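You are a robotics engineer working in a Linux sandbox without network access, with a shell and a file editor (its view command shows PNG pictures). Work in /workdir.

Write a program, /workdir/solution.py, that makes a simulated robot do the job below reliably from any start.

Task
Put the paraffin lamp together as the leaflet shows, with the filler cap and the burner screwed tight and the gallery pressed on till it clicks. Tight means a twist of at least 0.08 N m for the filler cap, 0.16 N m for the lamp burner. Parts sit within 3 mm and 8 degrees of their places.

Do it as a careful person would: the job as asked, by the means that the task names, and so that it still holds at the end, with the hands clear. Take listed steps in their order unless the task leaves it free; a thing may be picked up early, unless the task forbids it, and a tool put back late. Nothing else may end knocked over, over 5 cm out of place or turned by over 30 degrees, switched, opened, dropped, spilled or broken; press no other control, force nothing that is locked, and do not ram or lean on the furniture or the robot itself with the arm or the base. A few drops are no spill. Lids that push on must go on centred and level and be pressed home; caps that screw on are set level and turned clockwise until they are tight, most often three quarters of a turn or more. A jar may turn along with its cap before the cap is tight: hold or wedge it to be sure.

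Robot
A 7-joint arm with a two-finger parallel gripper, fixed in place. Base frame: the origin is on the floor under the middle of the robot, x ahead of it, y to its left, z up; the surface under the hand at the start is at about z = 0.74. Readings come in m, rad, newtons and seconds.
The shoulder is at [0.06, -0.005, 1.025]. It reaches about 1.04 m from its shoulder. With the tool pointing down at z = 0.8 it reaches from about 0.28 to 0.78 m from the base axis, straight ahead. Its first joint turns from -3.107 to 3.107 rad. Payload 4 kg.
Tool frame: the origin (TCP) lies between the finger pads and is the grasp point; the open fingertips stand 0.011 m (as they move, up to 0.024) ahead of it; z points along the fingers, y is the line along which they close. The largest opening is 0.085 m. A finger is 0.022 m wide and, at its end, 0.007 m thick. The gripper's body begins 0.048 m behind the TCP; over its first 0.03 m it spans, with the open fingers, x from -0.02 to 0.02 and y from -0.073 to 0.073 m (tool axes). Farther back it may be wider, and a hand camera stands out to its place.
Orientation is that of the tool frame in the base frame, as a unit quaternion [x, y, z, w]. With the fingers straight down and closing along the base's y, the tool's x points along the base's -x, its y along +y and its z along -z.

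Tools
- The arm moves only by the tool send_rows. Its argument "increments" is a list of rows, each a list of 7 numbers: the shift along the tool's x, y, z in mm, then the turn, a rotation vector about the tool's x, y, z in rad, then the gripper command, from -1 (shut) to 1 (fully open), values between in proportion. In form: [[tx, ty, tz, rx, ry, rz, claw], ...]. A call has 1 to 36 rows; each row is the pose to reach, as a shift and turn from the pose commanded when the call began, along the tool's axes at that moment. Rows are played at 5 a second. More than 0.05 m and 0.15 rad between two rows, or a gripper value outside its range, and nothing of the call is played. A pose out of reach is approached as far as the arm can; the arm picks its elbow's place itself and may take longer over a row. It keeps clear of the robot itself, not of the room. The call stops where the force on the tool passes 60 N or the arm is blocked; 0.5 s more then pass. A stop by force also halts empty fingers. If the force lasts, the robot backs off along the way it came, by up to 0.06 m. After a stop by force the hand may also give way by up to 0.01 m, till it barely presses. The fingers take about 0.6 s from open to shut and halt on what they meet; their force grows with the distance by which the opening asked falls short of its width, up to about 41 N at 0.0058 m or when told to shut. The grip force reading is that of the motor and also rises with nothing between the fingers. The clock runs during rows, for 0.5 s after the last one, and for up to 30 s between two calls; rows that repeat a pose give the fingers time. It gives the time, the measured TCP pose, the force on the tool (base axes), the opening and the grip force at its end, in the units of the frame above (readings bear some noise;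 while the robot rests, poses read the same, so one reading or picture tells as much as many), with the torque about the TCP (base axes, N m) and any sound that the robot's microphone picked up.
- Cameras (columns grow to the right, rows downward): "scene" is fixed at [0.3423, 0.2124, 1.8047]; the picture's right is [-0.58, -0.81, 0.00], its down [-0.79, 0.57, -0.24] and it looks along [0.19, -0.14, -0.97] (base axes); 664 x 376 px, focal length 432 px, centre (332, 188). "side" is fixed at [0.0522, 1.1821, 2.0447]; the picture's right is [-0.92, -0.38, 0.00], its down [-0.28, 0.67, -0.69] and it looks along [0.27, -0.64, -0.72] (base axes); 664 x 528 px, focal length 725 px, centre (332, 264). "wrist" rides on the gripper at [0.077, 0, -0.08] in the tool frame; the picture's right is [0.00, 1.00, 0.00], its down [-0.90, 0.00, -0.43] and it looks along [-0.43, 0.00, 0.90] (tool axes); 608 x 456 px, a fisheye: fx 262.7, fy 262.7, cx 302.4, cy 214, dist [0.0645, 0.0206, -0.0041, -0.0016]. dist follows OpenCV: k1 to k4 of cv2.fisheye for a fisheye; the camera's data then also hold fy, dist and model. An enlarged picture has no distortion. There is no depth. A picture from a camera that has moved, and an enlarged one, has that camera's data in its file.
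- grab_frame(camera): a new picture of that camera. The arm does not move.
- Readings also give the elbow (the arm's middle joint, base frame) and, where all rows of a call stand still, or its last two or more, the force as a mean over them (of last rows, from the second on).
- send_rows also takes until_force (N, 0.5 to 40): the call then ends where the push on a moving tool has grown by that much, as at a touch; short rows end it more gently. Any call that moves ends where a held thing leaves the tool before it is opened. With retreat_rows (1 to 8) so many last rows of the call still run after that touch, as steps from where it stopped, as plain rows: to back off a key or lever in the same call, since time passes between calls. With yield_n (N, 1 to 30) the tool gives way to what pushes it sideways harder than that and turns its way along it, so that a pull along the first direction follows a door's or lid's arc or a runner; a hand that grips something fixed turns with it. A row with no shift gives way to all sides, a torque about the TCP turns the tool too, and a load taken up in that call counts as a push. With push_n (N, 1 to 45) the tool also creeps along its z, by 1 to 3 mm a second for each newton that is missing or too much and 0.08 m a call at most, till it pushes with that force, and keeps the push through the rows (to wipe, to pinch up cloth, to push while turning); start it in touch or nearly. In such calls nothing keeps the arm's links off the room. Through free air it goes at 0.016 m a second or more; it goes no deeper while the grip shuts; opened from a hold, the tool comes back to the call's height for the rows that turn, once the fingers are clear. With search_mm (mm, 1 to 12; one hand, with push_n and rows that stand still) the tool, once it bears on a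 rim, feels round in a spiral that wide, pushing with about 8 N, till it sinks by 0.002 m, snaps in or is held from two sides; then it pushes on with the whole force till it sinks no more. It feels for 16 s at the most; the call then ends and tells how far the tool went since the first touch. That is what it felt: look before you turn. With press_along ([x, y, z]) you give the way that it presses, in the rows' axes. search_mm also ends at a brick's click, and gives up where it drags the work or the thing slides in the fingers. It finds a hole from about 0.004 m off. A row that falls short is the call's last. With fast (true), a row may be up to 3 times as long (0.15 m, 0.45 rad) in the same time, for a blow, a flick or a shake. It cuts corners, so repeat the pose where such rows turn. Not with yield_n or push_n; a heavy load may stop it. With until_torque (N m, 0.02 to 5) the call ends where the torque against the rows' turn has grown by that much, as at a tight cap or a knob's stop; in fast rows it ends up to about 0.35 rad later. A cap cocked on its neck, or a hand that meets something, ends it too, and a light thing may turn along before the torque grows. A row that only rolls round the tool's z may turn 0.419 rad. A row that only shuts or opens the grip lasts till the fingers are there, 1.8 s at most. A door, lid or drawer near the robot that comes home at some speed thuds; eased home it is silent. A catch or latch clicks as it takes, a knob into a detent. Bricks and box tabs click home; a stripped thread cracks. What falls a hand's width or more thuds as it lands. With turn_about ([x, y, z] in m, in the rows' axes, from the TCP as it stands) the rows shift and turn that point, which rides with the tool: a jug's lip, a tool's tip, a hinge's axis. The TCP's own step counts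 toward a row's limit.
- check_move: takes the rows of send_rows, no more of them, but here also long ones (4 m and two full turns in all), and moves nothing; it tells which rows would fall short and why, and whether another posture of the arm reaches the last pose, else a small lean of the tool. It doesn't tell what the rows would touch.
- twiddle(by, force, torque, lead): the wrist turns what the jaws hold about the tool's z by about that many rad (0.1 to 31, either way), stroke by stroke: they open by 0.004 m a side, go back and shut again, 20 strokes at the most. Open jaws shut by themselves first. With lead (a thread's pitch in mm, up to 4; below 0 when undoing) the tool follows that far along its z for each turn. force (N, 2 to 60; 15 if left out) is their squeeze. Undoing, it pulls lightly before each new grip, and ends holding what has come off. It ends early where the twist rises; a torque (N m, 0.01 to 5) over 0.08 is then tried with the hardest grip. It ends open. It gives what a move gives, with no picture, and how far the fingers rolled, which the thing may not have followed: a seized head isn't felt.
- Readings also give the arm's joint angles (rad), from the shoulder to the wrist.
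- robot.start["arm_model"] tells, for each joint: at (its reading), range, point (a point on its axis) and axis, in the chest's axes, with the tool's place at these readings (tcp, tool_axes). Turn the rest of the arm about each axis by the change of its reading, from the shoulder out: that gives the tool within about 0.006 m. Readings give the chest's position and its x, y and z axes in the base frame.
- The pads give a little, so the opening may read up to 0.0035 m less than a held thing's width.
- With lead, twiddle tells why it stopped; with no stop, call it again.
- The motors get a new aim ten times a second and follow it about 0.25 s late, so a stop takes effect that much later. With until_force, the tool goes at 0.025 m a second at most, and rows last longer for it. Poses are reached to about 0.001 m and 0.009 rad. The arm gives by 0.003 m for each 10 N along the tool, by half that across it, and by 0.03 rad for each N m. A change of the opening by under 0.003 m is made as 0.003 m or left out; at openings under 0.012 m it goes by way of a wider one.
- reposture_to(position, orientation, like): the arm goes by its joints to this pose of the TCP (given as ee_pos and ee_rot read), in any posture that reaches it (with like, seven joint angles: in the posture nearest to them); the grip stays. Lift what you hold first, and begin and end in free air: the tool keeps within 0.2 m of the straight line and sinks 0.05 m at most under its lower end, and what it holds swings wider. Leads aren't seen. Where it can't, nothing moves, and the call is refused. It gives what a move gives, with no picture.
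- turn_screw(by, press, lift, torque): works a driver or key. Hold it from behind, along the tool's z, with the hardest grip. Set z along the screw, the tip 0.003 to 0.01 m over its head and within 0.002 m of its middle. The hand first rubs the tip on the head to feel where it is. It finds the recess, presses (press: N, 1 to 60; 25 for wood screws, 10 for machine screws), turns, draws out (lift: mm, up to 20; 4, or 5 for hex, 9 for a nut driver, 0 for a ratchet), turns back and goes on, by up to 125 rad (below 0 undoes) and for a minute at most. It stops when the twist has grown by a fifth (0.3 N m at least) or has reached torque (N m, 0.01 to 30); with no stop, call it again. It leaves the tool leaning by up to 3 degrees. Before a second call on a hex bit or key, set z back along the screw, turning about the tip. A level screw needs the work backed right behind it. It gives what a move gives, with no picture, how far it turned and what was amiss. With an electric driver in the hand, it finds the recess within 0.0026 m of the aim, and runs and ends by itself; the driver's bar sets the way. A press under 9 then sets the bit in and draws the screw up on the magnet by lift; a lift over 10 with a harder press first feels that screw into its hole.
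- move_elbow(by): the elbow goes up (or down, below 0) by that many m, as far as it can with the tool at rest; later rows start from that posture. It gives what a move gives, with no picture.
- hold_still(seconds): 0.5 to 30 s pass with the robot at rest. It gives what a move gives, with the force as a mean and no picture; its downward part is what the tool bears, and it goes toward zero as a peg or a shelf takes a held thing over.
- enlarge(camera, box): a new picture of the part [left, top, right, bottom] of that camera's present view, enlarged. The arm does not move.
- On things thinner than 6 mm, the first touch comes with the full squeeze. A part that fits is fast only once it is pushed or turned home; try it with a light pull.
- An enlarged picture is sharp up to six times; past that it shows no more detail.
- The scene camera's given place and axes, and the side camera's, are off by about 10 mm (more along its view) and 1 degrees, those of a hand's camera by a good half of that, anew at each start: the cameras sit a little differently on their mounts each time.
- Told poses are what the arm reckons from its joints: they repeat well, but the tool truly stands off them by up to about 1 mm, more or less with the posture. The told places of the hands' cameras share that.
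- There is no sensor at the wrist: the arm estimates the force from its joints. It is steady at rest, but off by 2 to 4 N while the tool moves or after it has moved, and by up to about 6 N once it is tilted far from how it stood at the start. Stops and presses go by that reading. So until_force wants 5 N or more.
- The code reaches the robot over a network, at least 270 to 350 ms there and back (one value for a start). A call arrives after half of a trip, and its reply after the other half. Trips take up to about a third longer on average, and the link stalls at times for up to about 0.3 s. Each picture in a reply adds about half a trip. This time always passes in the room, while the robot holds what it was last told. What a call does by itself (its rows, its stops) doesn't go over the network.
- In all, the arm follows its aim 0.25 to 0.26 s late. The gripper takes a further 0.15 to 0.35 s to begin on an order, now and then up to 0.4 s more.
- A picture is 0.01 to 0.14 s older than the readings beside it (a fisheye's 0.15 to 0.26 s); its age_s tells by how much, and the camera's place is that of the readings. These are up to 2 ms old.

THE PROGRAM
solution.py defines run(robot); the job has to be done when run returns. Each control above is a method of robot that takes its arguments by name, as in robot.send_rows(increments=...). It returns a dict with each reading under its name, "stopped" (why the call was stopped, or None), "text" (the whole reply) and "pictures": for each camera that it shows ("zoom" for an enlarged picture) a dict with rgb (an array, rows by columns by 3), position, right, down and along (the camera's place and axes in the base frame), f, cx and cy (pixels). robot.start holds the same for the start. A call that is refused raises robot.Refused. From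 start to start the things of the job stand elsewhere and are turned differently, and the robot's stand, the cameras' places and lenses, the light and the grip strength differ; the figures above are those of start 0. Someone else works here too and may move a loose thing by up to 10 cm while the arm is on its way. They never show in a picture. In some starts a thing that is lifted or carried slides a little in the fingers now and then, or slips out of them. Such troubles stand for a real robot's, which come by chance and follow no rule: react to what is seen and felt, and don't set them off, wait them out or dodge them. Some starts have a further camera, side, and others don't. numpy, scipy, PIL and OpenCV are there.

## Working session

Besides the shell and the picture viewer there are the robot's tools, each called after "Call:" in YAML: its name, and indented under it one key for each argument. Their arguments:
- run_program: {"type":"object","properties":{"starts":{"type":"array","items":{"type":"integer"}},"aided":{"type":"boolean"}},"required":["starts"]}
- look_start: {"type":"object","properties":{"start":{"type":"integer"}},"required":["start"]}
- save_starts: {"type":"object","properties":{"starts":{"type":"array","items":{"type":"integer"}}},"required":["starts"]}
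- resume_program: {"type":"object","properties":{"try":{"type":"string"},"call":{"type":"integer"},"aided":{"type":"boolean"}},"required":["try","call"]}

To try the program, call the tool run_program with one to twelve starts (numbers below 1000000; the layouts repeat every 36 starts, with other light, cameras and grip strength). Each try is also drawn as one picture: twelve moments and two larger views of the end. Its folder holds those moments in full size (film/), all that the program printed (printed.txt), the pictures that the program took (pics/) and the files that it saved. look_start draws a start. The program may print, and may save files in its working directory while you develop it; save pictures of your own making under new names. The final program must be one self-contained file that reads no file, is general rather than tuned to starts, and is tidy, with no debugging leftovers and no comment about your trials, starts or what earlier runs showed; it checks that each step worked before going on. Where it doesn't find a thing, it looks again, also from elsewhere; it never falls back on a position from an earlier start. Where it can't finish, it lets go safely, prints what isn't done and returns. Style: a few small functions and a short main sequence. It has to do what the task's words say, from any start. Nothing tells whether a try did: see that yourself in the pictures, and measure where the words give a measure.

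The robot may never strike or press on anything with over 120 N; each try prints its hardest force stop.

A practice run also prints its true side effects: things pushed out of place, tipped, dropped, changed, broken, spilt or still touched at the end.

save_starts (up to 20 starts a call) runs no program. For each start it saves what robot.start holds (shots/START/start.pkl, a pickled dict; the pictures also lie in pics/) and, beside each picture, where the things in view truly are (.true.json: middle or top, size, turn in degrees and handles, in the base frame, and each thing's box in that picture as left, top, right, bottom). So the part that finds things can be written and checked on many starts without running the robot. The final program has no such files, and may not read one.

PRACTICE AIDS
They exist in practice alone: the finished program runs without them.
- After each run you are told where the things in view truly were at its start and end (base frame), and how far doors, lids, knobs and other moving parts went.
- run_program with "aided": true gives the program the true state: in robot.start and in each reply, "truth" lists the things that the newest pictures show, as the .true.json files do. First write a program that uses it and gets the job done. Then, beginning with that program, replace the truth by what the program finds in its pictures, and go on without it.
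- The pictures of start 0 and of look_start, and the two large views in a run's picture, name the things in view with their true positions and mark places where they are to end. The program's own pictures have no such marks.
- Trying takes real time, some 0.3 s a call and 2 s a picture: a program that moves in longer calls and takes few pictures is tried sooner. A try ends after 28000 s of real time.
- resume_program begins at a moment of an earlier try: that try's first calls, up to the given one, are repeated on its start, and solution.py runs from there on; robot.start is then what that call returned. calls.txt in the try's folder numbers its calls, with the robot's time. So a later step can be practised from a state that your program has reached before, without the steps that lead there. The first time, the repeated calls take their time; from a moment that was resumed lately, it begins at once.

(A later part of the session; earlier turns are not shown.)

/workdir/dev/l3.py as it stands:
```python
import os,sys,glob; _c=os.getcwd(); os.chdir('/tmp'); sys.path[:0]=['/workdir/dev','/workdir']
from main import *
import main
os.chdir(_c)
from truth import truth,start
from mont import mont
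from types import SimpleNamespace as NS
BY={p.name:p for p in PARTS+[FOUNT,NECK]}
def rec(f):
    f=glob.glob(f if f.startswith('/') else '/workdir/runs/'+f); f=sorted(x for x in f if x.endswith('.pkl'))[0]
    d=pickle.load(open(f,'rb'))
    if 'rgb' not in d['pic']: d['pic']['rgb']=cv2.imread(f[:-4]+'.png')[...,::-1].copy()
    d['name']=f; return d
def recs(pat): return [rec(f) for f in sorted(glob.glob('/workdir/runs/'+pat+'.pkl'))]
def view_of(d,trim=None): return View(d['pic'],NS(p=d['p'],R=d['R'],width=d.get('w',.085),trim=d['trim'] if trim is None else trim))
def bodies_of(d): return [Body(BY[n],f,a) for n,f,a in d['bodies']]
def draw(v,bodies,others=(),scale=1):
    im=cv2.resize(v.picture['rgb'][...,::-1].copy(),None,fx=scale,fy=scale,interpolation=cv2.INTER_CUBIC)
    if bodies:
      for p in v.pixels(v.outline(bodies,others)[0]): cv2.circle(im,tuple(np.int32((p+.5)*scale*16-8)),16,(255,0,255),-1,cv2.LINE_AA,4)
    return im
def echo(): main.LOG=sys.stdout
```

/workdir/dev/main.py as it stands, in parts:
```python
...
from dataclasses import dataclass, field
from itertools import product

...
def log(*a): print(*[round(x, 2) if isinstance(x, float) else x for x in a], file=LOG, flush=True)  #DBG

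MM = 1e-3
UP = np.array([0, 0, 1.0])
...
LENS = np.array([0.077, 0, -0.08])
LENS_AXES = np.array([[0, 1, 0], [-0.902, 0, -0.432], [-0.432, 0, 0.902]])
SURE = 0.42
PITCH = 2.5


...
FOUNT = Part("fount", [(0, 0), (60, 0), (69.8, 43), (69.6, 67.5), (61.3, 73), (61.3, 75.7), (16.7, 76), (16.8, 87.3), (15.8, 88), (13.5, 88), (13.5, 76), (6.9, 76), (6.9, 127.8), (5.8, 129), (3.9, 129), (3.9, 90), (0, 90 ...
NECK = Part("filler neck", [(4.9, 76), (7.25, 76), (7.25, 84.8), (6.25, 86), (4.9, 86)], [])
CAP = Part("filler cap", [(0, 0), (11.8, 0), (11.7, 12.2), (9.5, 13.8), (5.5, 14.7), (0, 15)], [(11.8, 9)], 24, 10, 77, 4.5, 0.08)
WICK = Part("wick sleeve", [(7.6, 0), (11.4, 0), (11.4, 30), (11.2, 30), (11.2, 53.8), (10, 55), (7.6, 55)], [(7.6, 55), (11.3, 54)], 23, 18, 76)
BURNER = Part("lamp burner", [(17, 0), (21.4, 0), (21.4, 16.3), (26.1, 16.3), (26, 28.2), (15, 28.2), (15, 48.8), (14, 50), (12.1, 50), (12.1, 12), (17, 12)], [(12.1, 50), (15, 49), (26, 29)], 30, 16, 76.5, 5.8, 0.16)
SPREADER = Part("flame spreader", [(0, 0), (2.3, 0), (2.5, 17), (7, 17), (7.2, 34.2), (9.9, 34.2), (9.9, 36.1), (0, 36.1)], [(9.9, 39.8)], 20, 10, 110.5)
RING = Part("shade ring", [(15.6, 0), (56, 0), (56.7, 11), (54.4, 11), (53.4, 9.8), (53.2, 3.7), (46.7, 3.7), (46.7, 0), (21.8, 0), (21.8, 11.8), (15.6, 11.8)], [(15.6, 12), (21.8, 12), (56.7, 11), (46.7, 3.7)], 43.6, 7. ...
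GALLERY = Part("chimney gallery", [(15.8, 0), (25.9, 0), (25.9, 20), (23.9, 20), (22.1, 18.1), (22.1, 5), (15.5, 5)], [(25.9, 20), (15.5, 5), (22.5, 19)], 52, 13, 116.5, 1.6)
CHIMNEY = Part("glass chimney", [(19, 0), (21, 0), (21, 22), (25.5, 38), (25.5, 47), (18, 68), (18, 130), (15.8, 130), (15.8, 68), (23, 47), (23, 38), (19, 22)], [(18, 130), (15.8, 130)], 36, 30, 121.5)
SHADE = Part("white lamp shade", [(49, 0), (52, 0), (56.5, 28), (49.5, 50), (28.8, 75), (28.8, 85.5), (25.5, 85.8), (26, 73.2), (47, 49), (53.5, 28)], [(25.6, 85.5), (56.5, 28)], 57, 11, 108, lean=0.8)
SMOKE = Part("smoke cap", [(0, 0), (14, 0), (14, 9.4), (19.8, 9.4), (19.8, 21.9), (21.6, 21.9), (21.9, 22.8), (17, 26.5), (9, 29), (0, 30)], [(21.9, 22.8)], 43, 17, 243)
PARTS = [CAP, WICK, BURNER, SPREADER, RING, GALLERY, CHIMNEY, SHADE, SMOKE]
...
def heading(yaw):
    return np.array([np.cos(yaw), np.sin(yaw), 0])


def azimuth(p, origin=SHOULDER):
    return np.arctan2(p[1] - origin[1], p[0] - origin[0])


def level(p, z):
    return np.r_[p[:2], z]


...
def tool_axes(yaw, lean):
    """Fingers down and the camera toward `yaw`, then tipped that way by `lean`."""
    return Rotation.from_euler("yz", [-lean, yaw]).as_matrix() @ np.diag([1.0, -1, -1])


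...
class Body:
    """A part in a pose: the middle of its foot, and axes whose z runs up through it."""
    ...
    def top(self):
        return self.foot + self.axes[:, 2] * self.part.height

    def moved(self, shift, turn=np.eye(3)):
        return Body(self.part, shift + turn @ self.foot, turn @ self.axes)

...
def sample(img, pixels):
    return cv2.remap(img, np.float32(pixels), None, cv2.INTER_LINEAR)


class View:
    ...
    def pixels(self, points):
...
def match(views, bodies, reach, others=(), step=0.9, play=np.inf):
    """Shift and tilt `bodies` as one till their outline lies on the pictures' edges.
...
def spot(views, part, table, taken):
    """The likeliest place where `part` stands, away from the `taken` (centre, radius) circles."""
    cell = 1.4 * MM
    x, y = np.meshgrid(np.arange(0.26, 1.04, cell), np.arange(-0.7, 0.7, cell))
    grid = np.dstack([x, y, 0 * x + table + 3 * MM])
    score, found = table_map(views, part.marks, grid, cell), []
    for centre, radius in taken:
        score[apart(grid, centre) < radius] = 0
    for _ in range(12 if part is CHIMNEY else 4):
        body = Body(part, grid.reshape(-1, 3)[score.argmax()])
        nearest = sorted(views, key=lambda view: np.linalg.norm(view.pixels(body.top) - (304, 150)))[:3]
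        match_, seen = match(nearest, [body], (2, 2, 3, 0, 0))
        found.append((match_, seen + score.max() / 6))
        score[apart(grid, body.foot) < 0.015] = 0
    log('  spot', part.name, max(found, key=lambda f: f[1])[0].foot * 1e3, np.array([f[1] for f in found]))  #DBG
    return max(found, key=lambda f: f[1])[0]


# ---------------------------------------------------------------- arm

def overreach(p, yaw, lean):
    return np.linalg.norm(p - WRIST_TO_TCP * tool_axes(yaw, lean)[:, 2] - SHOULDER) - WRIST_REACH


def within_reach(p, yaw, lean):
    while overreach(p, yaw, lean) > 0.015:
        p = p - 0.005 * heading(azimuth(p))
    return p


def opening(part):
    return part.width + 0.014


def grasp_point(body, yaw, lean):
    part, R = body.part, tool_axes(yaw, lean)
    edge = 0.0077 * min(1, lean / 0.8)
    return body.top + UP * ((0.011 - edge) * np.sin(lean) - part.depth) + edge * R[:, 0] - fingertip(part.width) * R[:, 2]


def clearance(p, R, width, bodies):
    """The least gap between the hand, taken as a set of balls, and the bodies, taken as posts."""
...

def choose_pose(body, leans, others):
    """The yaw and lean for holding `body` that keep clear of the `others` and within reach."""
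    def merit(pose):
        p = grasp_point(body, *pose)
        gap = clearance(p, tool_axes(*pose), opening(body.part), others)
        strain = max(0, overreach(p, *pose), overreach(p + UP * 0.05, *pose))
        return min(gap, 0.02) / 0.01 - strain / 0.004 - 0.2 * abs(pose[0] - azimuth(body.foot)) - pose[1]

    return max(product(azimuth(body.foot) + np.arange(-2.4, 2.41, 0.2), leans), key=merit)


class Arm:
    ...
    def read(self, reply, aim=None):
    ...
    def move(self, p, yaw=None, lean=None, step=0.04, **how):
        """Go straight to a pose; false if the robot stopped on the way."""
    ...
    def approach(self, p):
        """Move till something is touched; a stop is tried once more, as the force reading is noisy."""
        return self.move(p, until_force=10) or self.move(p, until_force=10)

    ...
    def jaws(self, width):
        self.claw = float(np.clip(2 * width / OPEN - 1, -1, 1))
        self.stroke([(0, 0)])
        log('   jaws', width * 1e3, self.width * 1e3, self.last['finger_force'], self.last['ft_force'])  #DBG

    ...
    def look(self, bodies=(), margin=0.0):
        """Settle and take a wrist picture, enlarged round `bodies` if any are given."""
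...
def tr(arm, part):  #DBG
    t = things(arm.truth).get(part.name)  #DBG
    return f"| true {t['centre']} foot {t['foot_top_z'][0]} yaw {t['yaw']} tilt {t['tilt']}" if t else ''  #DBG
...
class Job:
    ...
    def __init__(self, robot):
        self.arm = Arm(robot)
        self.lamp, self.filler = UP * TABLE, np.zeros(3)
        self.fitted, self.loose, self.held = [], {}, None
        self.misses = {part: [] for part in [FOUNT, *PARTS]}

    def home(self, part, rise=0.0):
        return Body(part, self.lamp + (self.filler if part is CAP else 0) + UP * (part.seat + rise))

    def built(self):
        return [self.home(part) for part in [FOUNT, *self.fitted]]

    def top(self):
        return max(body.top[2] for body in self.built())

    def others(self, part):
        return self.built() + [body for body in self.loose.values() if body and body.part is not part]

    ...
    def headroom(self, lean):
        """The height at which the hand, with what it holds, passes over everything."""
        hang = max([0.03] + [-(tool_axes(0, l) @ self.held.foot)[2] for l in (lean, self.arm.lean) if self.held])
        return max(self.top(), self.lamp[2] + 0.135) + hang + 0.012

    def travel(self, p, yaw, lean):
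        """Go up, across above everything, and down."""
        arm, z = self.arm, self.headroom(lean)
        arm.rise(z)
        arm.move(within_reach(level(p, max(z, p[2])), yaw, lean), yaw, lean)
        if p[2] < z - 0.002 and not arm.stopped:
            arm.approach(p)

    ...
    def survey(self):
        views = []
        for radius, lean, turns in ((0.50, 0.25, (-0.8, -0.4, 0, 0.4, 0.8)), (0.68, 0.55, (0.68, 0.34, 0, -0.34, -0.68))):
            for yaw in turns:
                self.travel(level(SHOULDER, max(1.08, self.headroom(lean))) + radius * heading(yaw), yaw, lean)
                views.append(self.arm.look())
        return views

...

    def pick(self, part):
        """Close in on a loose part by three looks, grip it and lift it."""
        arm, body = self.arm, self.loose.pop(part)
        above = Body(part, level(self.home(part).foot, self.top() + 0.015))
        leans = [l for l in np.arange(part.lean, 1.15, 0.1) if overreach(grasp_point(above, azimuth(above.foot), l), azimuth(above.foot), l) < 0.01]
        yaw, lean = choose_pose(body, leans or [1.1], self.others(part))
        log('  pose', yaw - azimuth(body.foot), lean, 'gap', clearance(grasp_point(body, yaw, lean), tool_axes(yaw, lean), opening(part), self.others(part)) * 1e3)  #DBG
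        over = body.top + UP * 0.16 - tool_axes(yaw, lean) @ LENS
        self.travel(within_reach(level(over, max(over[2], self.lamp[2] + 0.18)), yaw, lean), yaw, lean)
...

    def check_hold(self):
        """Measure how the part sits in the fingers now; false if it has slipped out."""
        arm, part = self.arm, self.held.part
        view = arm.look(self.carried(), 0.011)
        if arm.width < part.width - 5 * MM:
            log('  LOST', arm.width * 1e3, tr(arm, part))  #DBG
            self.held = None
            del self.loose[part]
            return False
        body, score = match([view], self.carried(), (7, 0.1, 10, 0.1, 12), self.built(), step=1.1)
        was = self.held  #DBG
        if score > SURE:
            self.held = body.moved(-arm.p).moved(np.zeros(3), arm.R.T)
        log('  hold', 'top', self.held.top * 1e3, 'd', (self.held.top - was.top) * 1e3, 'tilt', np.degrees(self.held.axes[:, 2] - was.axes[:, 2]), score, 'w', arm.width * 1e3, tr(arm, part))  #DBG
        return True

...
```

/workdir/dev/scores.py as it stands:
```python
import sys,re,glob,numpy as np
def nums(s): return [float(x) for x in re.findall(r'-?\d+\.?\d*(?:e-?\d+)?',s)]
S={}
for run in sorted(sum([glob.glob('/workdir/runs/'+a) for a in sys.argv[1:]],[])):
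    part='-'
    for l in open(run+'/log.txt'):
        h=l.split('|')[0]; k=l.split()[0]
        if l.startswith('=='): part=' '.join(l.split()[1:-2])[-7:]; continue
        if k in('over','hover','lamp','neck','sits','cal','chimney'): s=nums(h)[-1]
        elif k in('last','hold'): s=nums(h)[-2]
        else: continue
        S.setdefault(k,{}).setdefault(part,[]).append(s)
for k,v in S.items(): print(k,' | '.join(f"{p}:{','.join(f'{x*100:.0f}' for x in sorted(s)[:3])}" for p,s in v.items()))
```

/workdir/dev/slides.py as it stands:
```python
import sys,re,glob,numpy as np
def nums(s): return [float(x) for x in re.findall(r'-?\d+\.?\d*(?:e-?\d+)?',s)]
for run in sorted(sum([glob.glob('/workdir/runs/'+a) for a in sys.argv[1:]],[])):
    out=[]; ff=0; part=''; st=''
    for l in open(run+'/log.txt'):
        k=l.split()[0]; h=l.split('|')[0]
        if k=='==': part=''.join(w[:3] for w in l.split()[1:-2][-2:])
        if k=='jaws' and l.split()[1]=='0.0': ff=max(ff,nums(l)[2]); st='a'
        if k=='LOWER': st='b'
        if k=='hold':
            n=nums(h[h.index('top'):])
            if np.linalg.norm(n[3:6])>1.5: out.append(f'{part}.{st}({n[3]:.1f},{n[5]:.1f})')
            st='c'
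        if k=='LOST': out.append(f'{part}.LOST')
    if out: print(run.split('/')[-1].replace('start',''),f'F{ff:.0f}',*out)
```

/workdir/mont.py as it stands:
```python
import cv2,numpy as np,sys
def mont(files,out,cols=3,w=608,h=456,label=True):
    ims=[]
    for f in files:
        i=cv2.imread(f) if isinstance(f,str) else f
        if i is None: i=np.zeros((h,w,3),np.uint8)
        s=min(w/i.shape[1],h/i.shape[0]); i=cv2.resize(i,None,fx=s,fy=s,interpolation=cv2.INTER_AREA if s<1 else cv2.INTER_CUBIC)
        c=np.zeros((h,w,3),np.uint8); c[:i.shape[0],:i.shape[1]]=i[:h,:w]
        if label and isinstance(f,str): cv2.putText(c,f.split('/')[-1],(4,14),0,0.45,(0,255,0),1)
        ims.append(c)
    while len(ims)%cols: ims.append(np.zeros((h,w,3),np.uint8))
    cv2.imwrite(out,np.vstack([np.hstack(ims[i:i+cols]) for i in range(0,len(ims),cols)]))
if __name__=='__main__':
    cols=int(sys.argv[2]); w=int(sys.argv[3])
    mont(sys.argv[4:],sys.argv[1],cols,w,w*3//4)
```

```bash
cd /workdir && grep -n "0.035" dev/main1.py | head -3; python3 - <<'EOF'
import re
s=open('dev/main.py').read()
def rep(a,b,n=1):
    global s
    assert s.count(a)==n,(a,s.count(a))
    s=s.replace(a,b)
rep("from itertools import product","from itertools import cycle, product")
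rep("SURE = 0.42\nPITCH = 2.5\n","SURE, LIKELY = 0.5, 0.35\nPITCH = 2.5\nTURNS = np.arange(-2.4, 2.41, 0.2)\nSURVEY = [(0.37, 0.1, (-0.75, -0.25, 0.25, 0.75)), (0.50, 0.25, (0.8, 0.4, 0, -0.4, -0.8)), (0.68, 0.55, (-0.68, -0.34, 0, 0.34, 0.68))]\n")
rep("24, 10, 77, 4.5","24, 12, 77, 4.5")
rep("23, 18, 76)","23, 24, 76)")
rep("20, 10, 110.5","20, 13, 110.5")
rep("43.6, 7.5, 105","43.6, 10.5, 105")
rep("52, 13, 116.5","52, 16, 116.5")
rep("43, 17, 243","43, 22, 243")
rep('''    return max(found, key=lambda f: f[1])[0]

''','''    return max(found, key=lambda f: f[1])[0]


def find_spoke(view, ring):
    """The heading of one of the shade ring's three spokes."""
    angles = np.arange(180) * np.pi / 90
    circles = np.array([[r * MM * heading(a) for a in angles] for r in range(30, 44, 2)])
    colours = sample(view.picture["rgb"], view.pixels(ring.foot + circles + UP * 0.004)).mean(0)
    return np.angle(((colours - np.median(colours, 0)) ** 2).sum(1) @ np.exp(3j * angles)) / 3

''')
rep("def choose_pose(body, leans, others):","def choose_pose(body, leans, others, turns=TURNS):")
rep("product(azimuth(body.foot) + np.arange(-2.4, 2.41, 0.2), leans)","product(azimuth(body.foot) + np.array(turns), leans)")
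rep('''        self.misses = {part: [] for part in [FOUNT, *PARTS]}
''','''        self.misses = {part: [] for part in [FOUNT, *PARTS]}
        self.bad_turns = {part: [] for part in PARTS}
        self.survey_shifts = cycle((0, 0.15, -0.15))
''')
rep("self.lamp[2] + 0.135) + hang","self.lamp[2] + 0.145) + hang")
rep('''        views = []
        for radius, lean, turns in ((0.50, 0.25, (-0.8, -0.4, 0, 0.4, 0.8)), (0.68, 0.55, (0.68, 0.34, 0, -0.34, -0.68))):
            for yaw in turns:
''','''        """Take pictures of the whole table, each time from somewhat other places."""
        views, shift = [], next(self.survey_shifts)
        for radius, lean, yaws in SURVEY:
            for yaw in np.add(yaws, shift):
''')
a=s.index("    def pick(self, part):"); b=s.index("    def check_hold(self):")
s=s[:a]+'''    def pose_for(self, body, turns=TURNS):
        """The yaw and lean for taking a part, so that it can still be held upright over the lamp."""
        part = body.part
        above = Body(part, level(self.home(part).foot, self.top() + 0.015))
        out = azimuth(above.foot)
        leans = [lean for lean in np.arange(part.lean, 1.15, 0.1) if overreach(grasp_point(above, out, lean), out, lean) < 0.01]
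        untried = [turn for turn in turns if all(abs(turn - bad) > 0.7 for bad in self.bad_turns[part])]
        return choose_pose(body, leans or [1.1], self.others(part), untried or turns)

    def pick(self, part):
        """Look at a loose part from above and take it, the shade ring between its spokes."""
        guess, aside = self.loose.pop(part), 0
        yaw, lean = self.pose_for(guess)
        over = guess.top + UP * 0.16 - tool_axes(yaw, lean) @ LENS
        self.travel(within_reach(level(over, max(over[2], self.lamp[2] + 0.18)), yaw, lean), yaw, lean)
        view = self.arm.look([guess], 0.015)
        body, score = match([view], [guess], (14, 14, 3, 0, 0), self.built())
        log('  over', body.foot * 1e3, score, tr(self.arm, part))  #DBG
        if score < SURE:
            self.misses[part].append((guess.foot, 0.01))
            return False
        if part is RING:
            spoke = find_spoke(view, body)
            yaw, lean = self.pose_for(body, (spoke - azimuth(body.foot)) % (np.pi / 3) + np.arange(-2, 2) * np.pi / 3)
            aside = 0.004 * np.cos(3 * (yaw - spoke)) * heading(yaw)
        log('  pose', yaw - azimuth(body.foot), lean, 'gap', clearance(grasp_point(body, yaw, lean), tool_axes(yaw, lean), opening(part), self.others(part)) * 1e3)  #DBG
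        return self.grip(body, view, yaw, lean, aside)

    def grip(self, body, first_view, yaw, lean, aside):
        """Close in on a part by two more looks, grip it and lift it clear of what it stood on."""
        arm, part = self.arm, body.part
        arm.jaws(opening(part))
        hover = grasp_point(body, yaw, lean) + aside + UP * (part.depth + 0.015)
        arm.move(within_reach(level(hover, arm.aim[0][2]), yaw, lean), yaw, lean)
        arm.approach(hover)
        view = arm.look([body], 0.008)
        foot = match([first_view, view], [body], (4, 4, 6, 0, 0), self.built())[0].foot
        body, score = match([view], [Body(part, level(foot, max(foot[2], self.lamp[2])))], (3, 3, 0, 0, 0), self.built())
        log('  hover', body.foot * 1e3, score)  #DBG
        if score > LIKELY:
            arm.approach(grasp_point(body, yaw, lean) + aside)
            body, score = match([arm.look([body], 0.005)], [body], (3, 3, 0, 0, 0), self.built())
            log('  last', body.foot * 1e3, score, 'y', ((body.top - arm.p) @ arm.R)[1] * 1e3, tr(arm, part))  #DBG
        if score > LIKELY and arm.p[2] < grasp_point(body, yaw, lean)[2] + 0.003:
            arm.jaws(0)
        if abs(arm.width + MM - part.width) > 3 * MM:
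            log('  NOGRASP', (arm.p - grasp_point(body, yaw, lean)) * 1e3, arm.width * 1e3)  #DBG
            self.bad_turns[part].append(yaw - azimuth(body.foot))
            return False
        self.loose[part] = body
        self.held = Body(part, body.foot - arm.p, tool_axes(yaw, 0) * [1, -1, -1]).moved(np.zeros(3), arm.R.T)
        arm.move(arm.aim[0] + UP * 0.035)
        return self.check_hold()

'''+s[b:]
rep('''(7, 0.1, 10, 0.1, 12), self.built(), step=1.1)
        was = self.held  #DBG
        if score > SURE:''','''(4, 0.1, part.depth / MM, 0.1, 10), self.built(), step=1.1, play=(5, 5, 40, 10, 10))
        was = self.held  #DBG
        if score > LIKELY:''')
rep('''            if score > SURE:
                return level(glass.top, foot[2])''','''            if score > LIKELY:
                return level(glass.top, foot[2])''')
open('dev/main.py','w').write(s)
EOF
cat dev/t6.py
```

```text
import sys; sys.path.insert(0,'/workdir/dev')
from l3 import *
from multiprocessing import Pool
from collections import defaultdict
cv2.setNumThreads(1)
fs=[]
for run in sorted(glob.glob('/workdir/runs/02[5-8]*')):
    allf=sorted(glob.glob(run+'/*.pkl'))
    fs+=[b for a,b in zip(allf,allf[1:]) if '_pick_' in a and 'check_hold' in b]
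CFG=[((7,.1,10,.1,12),np.inf),((4,.1,10,.1,10),(5,5,40,10,10)),((4,.1,10,.1,10),(3.5,3.5,30,7,7)),((4,.1,10,.1,10),(2.5,2.5,25,5,5))]
def one(f):
    d=rec(f); v=view_of(d); b=bodies_of(d)[0]; t=things(d['truth']).get(b.part.name)
    if not t or d['w']<.01: return None
    out=[]
    for reach,play in CFG:
        m,s=match([v],[b],reach,step=1.1,play=np.array(play)); e=((m.foot+m.top)/2-t['centre'])*1e3
        out.append((0 if b.part is BURNER else np.hypot(*e[:2]),abs(e[2]),abs(np.degrees(np.arccos(min(1,m.axes[2,2])))-t['tilt'])))
    return b.part.name,out,f
with Pool(2) as p: R=[r for r in p.map(one,fs) if r]
D=defaultdict(list)
for n,o,f in R: D[n].append(o)
for n,o in D.items():
    o=np.array(o); print(f'{n:17s}',len(o),' | '.join('%.1f/%.1f %.1f/%.1f %.1f/%.1f'%tuple(np.c_[o[:,k].mean(0),o[:,k].max(0)].ravel()) for k in range(len(CFG))))
```

```bash
cd /workdir && python3 - <<'EOF'
s=open('dev/main.py').read()
def rep(a,b,n=1):
    global s
    assert s.count(a)==n,(a,s.count(a))
    s=s.replace(a,b)
rep('''        arm.move(arm.aim[0] + UP * 0.035)
        return self.check_hold()
''','''        arm.move(arm.aim[0] + UP * 0.035)
        return self.holds()

    def holds(self):
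        """Whether the part is still between the fingers; if not, it has to be looked for again."""
        if self.arm.width < self.held.part.width - 5 * MM:
            log('  LOST', self.arm.width * 1e3)  #DBG
            del self.loose[self.held.part]
            self.held = None
        return bool(self.held)
''')
rep('''        if arm.width < part.width - 5 * MM:
            log('  LOST', arm.width * 1e3, tr(arm, part))  #DBG
            self.held = None
            del self.loose[part]
            return False
''','''        if not self.holds():
            return False
''')
open('dev/main.py','w').write(s)
t=open('dev/t6.py').read()
t=t.replace("CFG=[((7,.1,10,.1,12),np.inf),((4,.1,10,.1,10),(5,5,40,10,10)),((4,.1,10,.1,10),(3.5,3.5,30,7,7)),((4,.1,10,.1,10),(2.5,2.5,25,5,5))]","CFG=[((4,.1,10,.1,10),(5,5,40,10,10)),((4,.1,None,.1,10),(5,5,40,10,10))]").replace("m,s=match([v],[b],reach,","reach=tuple(b.part.depth/MM if r is None else r for r in reach); m,s=match([v],[b],reach,")
open('dev/t6.py','w').write(t)
EOF
cp dev/main.py solution.py; cp dev/main.py dev/main5.py; time python3 dev/t6.py
```

```text
filler cap        28 0.8/1.7 0.6/1.3 1.2/10.7 | 0.8/1.7 0.6/1.3 1.2/10.7
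wick sleeve       28 0.8/1.5 0.4/1.3 0.4/1.0 | 0.8/1.5 0.4/1.3 0.4/1.0
lamp burner       28 0.0/0.0 0.3/0.9 0.8/10.2 | 0.0/0.0 0.3/0.9 0.8/10.2
flame spreader    28 0.9/2.3 0.7/2.8 0.3/1.0 | 0.9/2.3 0.7/2.8 0.3/1.0
shade ring        27 0.8/1.8 0.3/1.2 0.4/0.7 | 0.8/1.8 0.3/1.2 0.4/0.7
chimney gallery   27 0.8/1.7 0.4/0.9 0.2/0.5 | 0.8/1.7 0.4/0.9 0.2/0.5
glass chimney     27 0.8/2.2 0.4/1.0 0.4/1.6 | 0.8/2.2 0.4/1.0 0.4/1.6
white lamp shade  27 0.7/1.5 0.6/1.4 0.3/0.6 | 0.7/1.5 0.6/1.4 0.3/0.6
smoke cap         27 0.8/1.6 0.4/1.0 0.6/1.0 | 0.8/1.6 0.4/1.0 0.6/1.0
real	0m25.307s
user	0m46.506s
sys	0m2.182s
```

Call:
run_program:
  starts: [134,131,108,145,158,143,141,144]
  aided: true

```text
start 134: the program ran to its end; ended at 887 s after 412 calls; force stops 0; side effects: none; picture: runs/029_start134/film.png
truly, at the start (base frame, m): green lamp fount middle [0.632, -0.106, 0.804], turned -106.0 degrees; wick sleeve middle [0.54, 0.086, 0.771], turned -88.0 degrees; flame spreader middle [0.62, 0.085, 0.765], turned -88.0 degrees; shade ring middle [0.542, -0.307, 0.749], turned -90.0 degrees; glass chimney middle [0.475, -0.516, 0.805], turned 108.0 degrees; white lamp shade middle [0.658, -0.401, 0.787], turned -90.0 degrees; smoke cap middle [0.699, 0.093, 0.759], turned -88.0 degrees; filler cap middle [0.403, 0.145, 0.747], turned -134.0 degrees; lamp burner middle [0.615, 0.205, 0.769], turned -88.0 degrees; chimney gallery middle [0.695, 0.208, 0.754], turned 2.0 degrees; red lamp tray middle [0.6, -0.355, 0.745], turned -90.0 degrees
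truly, at the end (base frame, m): green lamp fount middle [0.632, -0.107, 0.804], turned -108.0 degrees; wick sleeve middle [0.632, -0.107, 0.843], turned -109.0 degrees; flame spreader middle [0.633, -0.107, 0.869], turned -108.0 degrees; shade ring middle [0.632, -0.107, 0.85], turned -70.0 degrees; glass chimney middle [0.632, -0.107, 0.927], turned 148.0 degrees; white lamp shade middle [0.633, -0.106, 0.891], turned -66.0 degrees; smoke cap middle [0.632, -0.107, 0.998], turned -107.0 degrees; filler cap middle [0.59, -0.129, 0.824], turned -173.0 degrees; lamp burner middle [0.63, -0.112, 0.842], turned 62.0 degrees; chimney gallery middle [0.632, -0.107, 0.867], turned -26.0 degrees; lamp leaflet middle [0.869, -0.125, 0.873], turned -93.0 degrees; blue lamp tray middle [0.617, 0.144, 0.752], turned -88.0 degrees; red lamp tray middle [0.6, -0.355, 0.745], turned -90.0 degrees
The lamp is assembled.

start 131: the program ran to its end; ended at 852 s after 421 calls; force stops 0; side effects: none; picture: runs/029_start131/film.png
truly, at the start (base frame, m): green lamp fount middle [0.61, -0.16, 0.804], turned -90.0 degrees; wick sleeve middle [0.57, 0.03, 0.771], turned -90.0 degrees; flame spreader middle [0.65, 0.025, 0.765], turned -90.0 degrees; shade ring middle [0.599, -0.392, 0.749], turned -86.0 degrees; glass chimney middle [0.49, -0.466, 0.805], turned -2.0 degrees; white lamp shade middle [0.72, -0.478, 0.787], turned -86.0 degrees; smoke cap middle [0.73, 0.03, 0.759], turned -90.0 degrees; filler cap middle [0.445, 0.1, 0.747], turned 150.0 degrees; lamp burner middle [0.65, 0.145, 0.769], turned -90.0 degrees; chimney gallery middle [0.73, 0.145, 0.754], turned 0.0 degrees
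truly, at the end (base frame, m): green lamp fount middle [0.609, -0.16, 0.804], turned -91.0 degrees; wick sleeve middle [0.609, -0.16, 0.843], turned -110.0 degrees; flame spreader middle [0.609, -0.16, 0.869], turned -109.0 degrees; shade ring middle [0.609, -0.161, 0.85], turned -76.0 degrees; glass chimney middle [0.61, -0.16, 0.927], turned 29.0 degrees; white lamp shade middle [0.61, -0.161, 0.891], turned -67.0 degrees; smoke cap middle [0.61, -0.16, 0.998], turned -109.0 degrees; filler cap middle [0.575, -0.194, 0.825], turned 138.0 degrees; lamp burner middle [0.607, -0.165, 0.842], turned 61.0 degrees; chimney gallery middle [0.609, -0.16, 0.867], turned -30.0 degrees; blue lamp tray middle [0.65, 0.085, 0.752], turned -90.0 degrees
The lamp is assembled.

start 108: the program ran to its end; ended at 934 s after 475 calls; force stops 0; side effects: none; picture: runs/029_start108/film.png
truly, at the start (base frame, m): green lamp fount middle [0.634, 0.116, 0.804], turned 79.0 degrees; wick sleeve middle [0.528, 0.292, 0.771], turned -92.0 degrees; flame spreader middle [0.608, 0.284, 0.765], turned -92.0 degrees; shade ring middle [0.542, -0.107, 0.749], turned -90.0 degrees; glass chimney middle [0.534, -0.318, 0.805], turned 160.0 degrees; white lamp shade middle [0.658, -0.201, 0.787], turned -90.0 degrees; smoke cap middle [0.688, 0.286, 0.759], turned -92.0 degrees; filler cap middle [0.407, 0.448, 0.747], turned -57.0 degrees; lamp burner middle [0.613, 0.404, 0.769], turned -92.0 degrees; chimney gallery middle [0.693, 0.401, 0.754], turned -2.0 degrees; red lamp tray middle [0.6, -0.155, 0.745], turned -90.0 degrees
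truly, at the end (base frame, m): green lamp fount middle [0.634, 0.116, 0.804], turned 78.0 degrees; wick sleeve middle [0.635, 0.116, 0.843], turned -112.0 degrees; flame spreader middle [0.634, 0.116, 0.869], turned -109.0 degrees; shade ring middle [0.634, 0.116, 0.851], turned -48.0 degrees; glass chimney middle [0.635, 0.116, 0.927], turned -155.0 degrees; white lamp shade middle [0.634, 0.115, 0.891], turned -64.0 degrees; smoke cap middle [0.635, 0.116, 0.998], turned -106.0 degrees; filler cap middle [0.674, 0.142, 0.824], turned -98.0 degrees; lamp burner middle [0.632, 0.111, 0.842], turned 62.0 degrees; chimney gallery middle [0.634, 0.116, 0.867], turned -29.0 degrees; lamp leaflet middle [0.865, 0.128, 0.873], turned -93.0 degrees; blue lamp tray middle [0.611, 0.344, 0.752], turned -92.0 degrees; red lamp tray middle [0.6, -0.155, 0.745], turned -90.0 degrees
The lamp is assembled.

start 145: the program ran to its end; ended at 935 s after 473 calls; force stops 0; side effects: none; picture: runs/029_start145/film.png
truly, at the start (base frame, m): green lamp fount middle [0.619, -0.121, 0.804], turned -99.0 degrees; wick sleeve middle [0.52, 0.08, 0.771], turned -90.0 degrees; flame spreader middle [0.6, 0.075, 0.765], turned -90.0 degrees; shade ring middle [0.553, -0.305, 0.749], turned -93.0 degrees; glass chimney middle [0.526, -0.439, 0.809], turned -46.0 degrees; white lamp shade middle [0.664, -0.405, 0.787], turned -93.0 degrees; smoke cap middle [0.68, 0.08, 0.759], turned -90.0 degrees; filler cap middle [0.537, 0.23, 0.751], turned -122.0 degrees; lamp burner middle [0.6, 0.195, 0.769], turned -90.0 degrees; chimney gallery middle [0.68, 0.195, 0.754], turned 0.0 degrees
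truly, at the end (base frame, m): green lamp fount middle [0.62, -0.121, 0.804], turned -100.0 degrees; wick sleeve middle [0.62, -0.12, 0.843], turned -126.0 degrees; flame spreader middle [0.62, -0.121, 0.869], turned -111.0 degrees; shade ring middle [0.62, -0.12, 0.85], turned -72.0 degrees; glass chimney middle [0.62, -0.121, 0.927], turned -17.0 degrees; white lamp shade middle [0.62, -0.12, 0.891], turned -68.0 degrees; smoke cap middle [0.62, -0.12, 0.998], turned -110.0 degrees; filler cap middle [0.58, -0.148, 0.824], turned -142.0 degrees; lamp burner middle [0.617, -0.125, 0.842], turned 59.0 degrees; chimney gallery middle [0.62, -0.121, 0.867], turned -26.0 degrees; lamp leaflet middle [0.864, -0.108, 0.873], turned -87.0 degrees; blue lamp tray middle [0.6, 0.134, 0.752], turned -90.0 degrees; red lamp tray middle [0.609, -0.356, 0.745], turned -93.0 degrees
The lamp is assembled.

start 158: the program ran to its end; ended at 855 s after 421 calls; force stops 0; side effects: none; picture: runs/029_start158/film.png
truly, at the start (base frame, m): green lamp fount middle [0.605, 0.107, 0.804], turned -155.0 degrees; wick sleeve middle [0.73, -0.08, 0.771], turned 90.0 degrees; flame spreader middle [0.65, -0.075, 0.765], turned 90.0 degrees; shade ring middle [0.715, 0.331, 0.749], turned 88.0 degrees; glass chimney middle [0.743, 0.514, 0.805], turned -141.0 degrees; white lamp shade middle [0.602, 0.428, 0.787], turned 88.0 degrees; smoke cap middle [0.57, -0.08, 0.759], turned 90.0 degrees; filler cap middle [0.749, -0.174, 0.751], turned 175.0 degrees; lamp burner middle [0.65, -0.196, 0.769], turned 90.0 degrees; chimney gallery middle [0.57, -0.195, 0.754], turned 180.0 degrees; lamp leaflet middle [0.373, 0.113, 0.873], turned 92.0 degrees
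truly, at the end (base frame, m): green lamp fount middle [0.602, 0.103, 0.804], turned -161.0 degrees; wick sleeve middle [0.603, 0.104, 0.843], turned 110.0 degrees; flame spreader middle [0.603, 0.103, 0.869], turned 109.0 degrees; shade ring middle [0.603, 0.104, 0.85], turned 70.0 degrees; glass chimney middle [0.603, 0.103, 0.927], turned -167.0 degrees; white lamp shade middle [0.604, 0.103, 0.891], turned 61.0 degrees; smoke cap middle [0.603, 0.103, 0.998], turned 110.0 degrees; filler cap middle [0.559, 0.125, 0.824], turned -162.0 degrees; lamp burner middle [0.599, 0.108, 0.842], turned -58.0 degrees; chimney gallery middle [0.602, 0.103, 0.867], turned -150.0 degrees; lamp leaflet middle [0.373, 0.113, 0.873], turned 92.0 degrees; blue lamp tray middle [0.65, -0.135, 0.752], turned 90.0 degrees
The lamp is assembled.

start 143: the program ran to its end; ended at 839 s after 412 calls; force stops 0; side effects: none; picture: runs/029_start143/film.png
truly, at the start (base frame, m): green lamp fount middle [0.69, -0.04, 0.804], turned 90.0 degrees; wick sleeve middle [0.73, -0.23, 0.771], turned 90.0 degrees; flame spreader middle [0.65, -0.225, 0.765], turned 90.0 degrees; shade ring middle [0.716, 0.184, 0.749], turned 91.0 degrees; glass chimney middle [0.804, 0.304, 0.805], turned -165.0 degrees; white lamp shade middle [0.598, 0.276, 0.787], turned 91.0 degrees; smoke cap middle [0.57, -0.23, 0.759], turned 90.0 degrees; filler cap middle [0.711, -0.305, 0.751], turned 41.0 degrees; lamp burner middle [0.65, -0.346, 0.769], turned 90.0 degrees; chimney gallery middle [0.57, -0.345, 0.754], turned 180.0 degrees; lamp leaflet middle [0.388, -0.09, 0.873], turned 85.0 degrees; blue lamp tray middle [0.65, -0.285, 0.752], turned 90.0 degrees
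truly, at the end (base frame, m): green lamp fount middle [0.687, -0.038, 0.804], turned 85.0 degrees; wick sleeve middle [0.686, -0.038, 0.843], turned 109.0 degrees; flame spreader middle [0.687, -0.038, 0.869], turned 107.0 degrees; shade ring middle [0.687, -0.038, 0.851], turned 56.0 degrees; glass chimney middle [0.687, -0.037, 0.927], turned 169.0 degrees; white lamp shade middle [0.688, -0.038, 0.891], turned 60.0 degrees; smoke cap middle [0.687, -0.037, 0.998], turned 111.0 degrees; filler cap middle [0.724, -0.007, 0.824], turned 61.0 degrees; lamp burner middle [0.684, -0.033, 0.842], turned -55.0 degrees; chimney gallery middle [0.687, -0.038, 0.867], turned -144.0 degrees; lamp leaflet middle [0.388, -0.09, 0.873], turned 85.0 degrees; blue lamp tray middle [0.65, -0.285, 0.752], turned 90.0 degrees
truly, parts that move: barrel pump handle turns from 0 (shut) to 40 (open) degrees: -0 at the start, -0 to -0 on the way, -0 at the end
The lamp is assembled.

start 141: the program ran to its end; ended at 953 s after 463 calls; force stops 0; side effects: none; picture: runs/029_start141/film.png
truly, at the start (base frame, m): green lamp fount middle [0.633, -0.032, 0.804], turned -176.0 degrees; wick sleeve middle [0.726, -0.268, 0.771], turned 84.0 degrees; flame spreader middle [0.647, -0.254, 0.765], turned 84.0 degrees; shade ring middle [0.7, 0.169, 0.749], turned 91.0 degrees; glass chimney middle [0.859, 0.332, 0.805], turned 176.0 degrees; white lamp shade middle [0.583, 0.261, 0.787], turned 91.0 degrees; smoke cap middle [0.567, -0.251, 0.759], turned 84.0 degrees; filler cap middle [0.715, -0.343, 0.751], turned -126.0 degrees; lamp burner middle [0.635, -0.374, 0.769], turned 84.0 degrees; chimney gallery middle [0.555, -0.366, 0.754], turned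 174.0 degrees; red lamp tray middle [0.642, 0.216, 0.745], turned 91.0 degrees; lamp leaflet middle [0.386, -0.037, 0.873], turned 88.0 degrees
truly, at the end (base frame, m): green lamp fount middle [0.631, -0.034, 0.804], turned -179.0 degrees; wick sleeve middle [0.632, -0.034, 0.843], turned 109.0 degrees; flame spreader middle [0.632, -0.034, 0.869], turned 104.0 degrees; shade ring middle [0.631, -0.033, 0.851], turned 116.0 degrees; glass chimney middle [0.631, -0.034, 0.927], turned 150.0 degrees; white lamp shade middle [0.632, -0.033, 0.891], turned 61.0 degrees; smoke cap middle [0.631, -0.034, 0.998], turned 107.0 degrees; filler cap middle [0.597, 0.0, 0.824], turned -136.0 degrees; lamp burner middle [0.629, -0.029, 0.842], turned -63.0 degrees; chimney gallery middle [0.631, -0.034, 0.867], turned -153.0 degrees; lamp leaflet middle [0.386, -0.037, 0.873], turned 88.0 degrees; red lamp tray middle [0.642, 0.216, 0.745], turned 91.0 degrees
truly, parts that move: barrel pump handle turns from 0 (shut) to 40 (open) degrees: -0 at the start, -0 to -0 on the way, -0 at the end
The lamp is assembled.

start 144: the program ran to its end; ended at 850 s after 409 calls; force stops 0; side effects: none; picture: runs/029_start144/film.png
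truly, at the start (base frame, m): green lamp fount middle [0.634, 0.116, 0.804], turned 79.0 degrees; wick sleeve middle [0.528, 0.292, 0.771], turned -92.0 degrees; flame spreader middle [0.608, 0.284, 0.765], turned -92.0 degrees; shade ring middle [0.542, -0.107, 0.749], turned -90.0 degrees; glass chimney middle [0.534, -0.318, 0.805], turned 160.0 degrees; white lamp shade middle [0.658, -0.201, 0.787], turned -90.0 degrees; smoke cap middle [0.688, 0.286, 0.759], turned -92.0 degrees; filler cap middle [0.407, 0.448, 0.747], turned -57.0 degrees; lamp burner middle [0.613, 0.404, 0.769], turned -92.0 degrees; chimney gallery middle [0.693, 0.401, 0.754], turned -2.0 degrees; red lamp tray middle [0.6, -0.155, 0.745], turned -90.0 degrees
truly, at the end (base frame, m): green lamp fount middle [0.635, 0.117, 0.804], turned 79.0 degrees; wick sleeve middle [0.635, 0.117, 0.843], turned -111.0 degrees; flame spreader middle [0.635, 0.117, 0.869], turned -110.0 degrees; shade ring middle [0.634, 0.117, 0.851], turned -49.0 degrees; glass chimney middle [0.635, 0.116, 0.927], turned -155.0 degrees; white lamp shade middle [0.635, 0.117, 0.891], turned -60.0 degrees; smoke cap middle [0.634, 0.116, 0.998], turned -106.0 degrees; filler cap middle [0.675, 0.143, 0.824], turned -96.0 degrees; lamp burner middle [0.633, 0.112, 0.842], turned 69.0 degrees; chimney gallery middle [0.635, 0.117, 0.867], turned -24.0 degrees; lamp leaflet middle [0.865, 0.128, 0.873], turned -93.0 degrees; blue lamp tray middle [0.611, 0.344, 0.752], turned -92.0 degrees; red lamp tray middle [0.6, -0.155, 0.745], turned -90.0 degrees
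The lamp is assembled.
```

```bash
cd /workdir && python3 dev/sumlog.py '029*'; python3 dev/slides.py '029*'; python3 dev/scores.py '029*'
```

```text
029_start108 END 934.0 63.23 The lamp is assembled. hover=0.65(chimn) last=0.66(chimn) slides
  [gallery] move [682.59 394.21 928.26] [0.56 0.2 ] w 0.0 stopped in row 1: the held thing left the tool; the commanded p
  [gallery] LOST 0.0
029_start131 END 851.5 49.84 The lamp is assembled. last=0.58(sprea) over=0.64(chimn) slides
  [preader] BLOCKED
029_start134 END 887.3 49.96 The lamp is assembled. hold=0.67(cap) hover=0.68(chimn) slides
  [ burner] move [ 632.89 -107.5 906.7 ] [-0.19 0. ] err [-0.99 0.3 -5.9 ] q [-0.16 0.76 0.05 1.2 -0.04 1.18 0.02] w 44.4 
029_start141 END 952.4 67.22 The lamp is assembled. hover=0.15(ring) over=0.73(chimn) slides sleev:2
  [de ring] hover [703.11 168.61 745.23] 0.15
  [de ring] NOGRASP [-6.41 -2.21 25.3 ] 57.6
029_start143 END 839.2 50.37 The lamp is assembled. over=0.66(chimn) hold=0.72(galle) slides sleev:3
  [ sleeve] lamp [-3.16 2.68 0. ] 0.87 | true [0.687, -0.038, 0.804] foot 0.74 yaw 85.0 tilt 0
029_start144 END 849.4 49.88 The lamp is assembled. hold=0.49(sprea) hover=0.59(chimn) slides sprea:2
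  [preader] hold top [ 0.11 0.42 11.64] d [0.15 0.26 0.03] tilt [-0.26 0.84 0.01] 0.49 w 19.3 | true [0.587, 0.108, 0.903] foot 0.884 yaw -109.0 tilt 2
029_start145 END 934.7 62.61 The lamp is assembled. hold=0.25(cap) last=0.67(chimn) slides cap:2 sleev:2
  [ler cap] hold top [-0.38 1.83 15.02] d [0. 0. 0.] tilt [0. 0. 0.] 0.25 w 23.7 | true [0.53, -0.144, 0.886] foot 0.879 yaw -141.0 tilt 0
  [preader] hold top [-0. -0.56 12.04] d [0. 0. 0.] tilt [0. 0. 0.] 0.34 w 19.2 | true [0.571, -0.111, 0.901] foot 0.882 yaw -111.0 tilt 1
  [preader] hold top [-0.15 -0.45 12.09] d [-0.15 0.12 0.05] tilt [-0.51 1.25 0.01] 0.47 w 19.2 | true [0.62, -0.121, 0.871] foot 0.853 yaw -111.0 tilt 0
  [gallery] move [680.25 194.26 927.97] [0.31 0. ] w 9.9 stopped in row 4: the held thing left the tool; the commanded po
  [gallery] LOST 0.0
029_start158 END 854.6 50.05 The lamp is assembled. last=0.56(cap) hover=0.69(chimn) slides
  [ sleeve] lamp [-2. -3.29 0. ] 0.79 | true [0.602, 0.103, 0.804] foot 0.74 yaw -162.0 tilt 0
  [de ring] BLOCKED
029_108 F32 chigal.LOST
029_141 F34 wicsle.a(0.2,-2.0)
029_143 F40 wicsle.a(0.4,-3.2)
029_144 F31 flaspr.b(1.1,-1.7)
029_145 F33 filcap.b(0.4,0.1) wicsle.a(0.3,1.5) chigal.LOST
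cal -:89,90,91
neck -:88,88,89 | ler cap:87,89,90
over ler cap:89,96,97 |  sleeve:89,94,95 |  burner:88,89,90 | preader:100,100,100 | de ring:95,95,96 | gallery:92,93,93 | chimney:64,66,70 | p shade:99,100,100 | oke cap:100,100,100
hover ler cap:71,72,72 |  sleeve:83,85,88 |  burner:84,85,85 | preader:75,77,78 | de ring:15,90,91 | gallery:88,88,88 | chimney:59,65,66 | p shade:98,100,100 | oke cap:88,89,91
last ler cap:56,68,70 |  sleeve:82,83,87 |  burner:83,83,84 | preader:58,67,70 | de ring:88,89,89 | gallery:83,85,86 | chimney:59,66,67 | p shade:98,99,100 | oke cap:68,86,87
hold ler cap:25,65,67 |  sleeve:75,80,82 |  burner:78,80,81 | preader:34,47,49 | de ring:83,83,83 | gallery:72,78,79 | chimney:67,68,70 | p shade:95,96,97 | oke cap:87,87,88
lamp ler cap:94,95,95 |  sleeve:79,86,87 |  burner:81,86,86 | preader:84,84,85 | de ring:80,80,82 | gallery:76,81,84 | chimney:83,88,89 | p shade:82,83,84 | oke cap:83,83,83
sits ler cap:79,81,81 |  sleeve:87,88,89 |  burner:88,89,89 | preader:88,91,92 | de ring:85,87,87 | gallery:87,89,90 | chimney:85,85,85 | p shade:97,98,98 | oke cap:97,97,98
chimney oke cap:80,86,87
```

```bash
cd /workdir && for r in 029_start145 029_start108; do echo $r; grep -B7 -A1 LOST runs/$r/log.txt | sed -E 's/ (q|rot) \[[^]]*\]//g' | cut -c1-220;  grep -A25 LOST runs/$r/log.txt | grep -E "gallery|over" | cut -c1-200; done; ls runs/029_start145/*check_hold*.png | head -8; python3 mont.py v/h.png 4 330 $(ls runs/029_start145/*check_hold_filler*.png) $(ls runs/029_start145/*check_hold_flame*.png) $(ls runs/029_start144/*check_hold_flame*.png) $(ls runs/029_start145/*check_hold_shade*.png)
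```

```text
029_start145
  last [680.64 194.39 743.86] 0.86 y 0.13 | true [0.68, 0.194, 0.754] foot 0.744 yaw 0.0 tilt 0
   jaws 0.0 50.7 32.7 [0.2, 1.3, 0.2]
   move [680.3  194.26 803.62] [0.31 0.  ] err [-0.5  -0.06 -0.32] F [0.7, 1.0, -0.5] w 50.7  
   move [680.25 194.26 927.97] [0.31 0.  ] err [ 0.65  0.14 -8.07] F [-0.8, 1.0, 0.4] w 9.9 stopped in row 4: the held thing left the tool; the commanded pose is now the measured one 
   move [680.9  194.4  927.97] [ 0.3 -0. ] err [ 0.   -0.1   0.33] F [-0.8, 0.9, -0.1] w 0.0  
   move [ 555.26 -106.4   927.97] [-0.21 -0.  ] err [-0.26 -0.7   0.23] F [0.4, 0.2, 0.3] w 0.0  
   move [ 555.26 -106.4   922.32] [-0.21 -0.  ] err [-0.06 -0.1  -0.22] F [0.2, 0.1, 1.0] w 0.0  {'until_force': 10}
  LOST 0.0
   jaws 66.0 66.0 0.1 [0.2, 0.1, 0.9]
  spot chimney gallery [681.73 191.35 740.18] [1.73 1.22 0.97 0.56]
  over [680.61 190.31 744.18] 0.93 | true [0.68, 0.19, 0.754] foot 0.744 yaw 4.0 tilt 0
029_start108
  last [692.94 400.52 743.82] 0.86 y 0.19 | true [0.693, 0.401, 0.754] foot 0.744 yaw -2.0 tilt 0
   jaws 0.0 51.4 32.1 [-0.4, -0.6, 1.7]
   move [691.08 399.6  805.41] [0.56 0.2 ] err [-0.48 -0.4  -1.51] F [-1.5, 0.0, 1.4] w 52.2  
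   move [682.59 394.21 928.26] [0.56 0.2 ] err [   7.91    5.39 -114.96] F [-0.7, -1.7, 0.5] w 0.0 stopped in row 1: the held thing left the tool; the commanded pose is now the measured one 
   move [682.05 394.25 928.26] [0.56 0.2 ] err [-0.25 -0.35 -0.66] F [1.2, 2.2, 0.1] w 0.0  
   move [567.6  102.84 928.26] [0.2 0.2] err [-0.1   0.26  0.34] F [2.1, 0.2, 1.4] w 0.0  
   move [567.6  102.84 924.64] [0.2 0.2] err [-0.2  -0.54  0.26] F [0.6, 0.4, 1.5] w 0.0  {'until_force': 10}
  LOST 0.0
   jaws 66.0 65.9 0.2 [0.7, 0.2, 1.1]
  spot chimney gallery [691.   400.84 742.05] [1.71 1.11 0.87 0.86]
  over [690.73 400.11 744.42] 0.94 | true [0.691, 0.4, 0.754] foot 0.744 yaw -8.0 tilt 0
runs/029_start145/025_check_hold_filler_cap.png
runs/029_start145/027_check_hold_filler_cap.png
runs/029_start145/033_check_hold_wick_sleeve.png
runs/029_start145/035_check_hold_wick_sleeve.png
runs/029_start145/040_check_hold_lamp_burner.png
runs/029_start145/042_check_hold_lamp_burner.png
runs/029_start145/048_check_hold_flame_spreader.png
runs/029_start145/050_check_hold_flame_spreader.png
```

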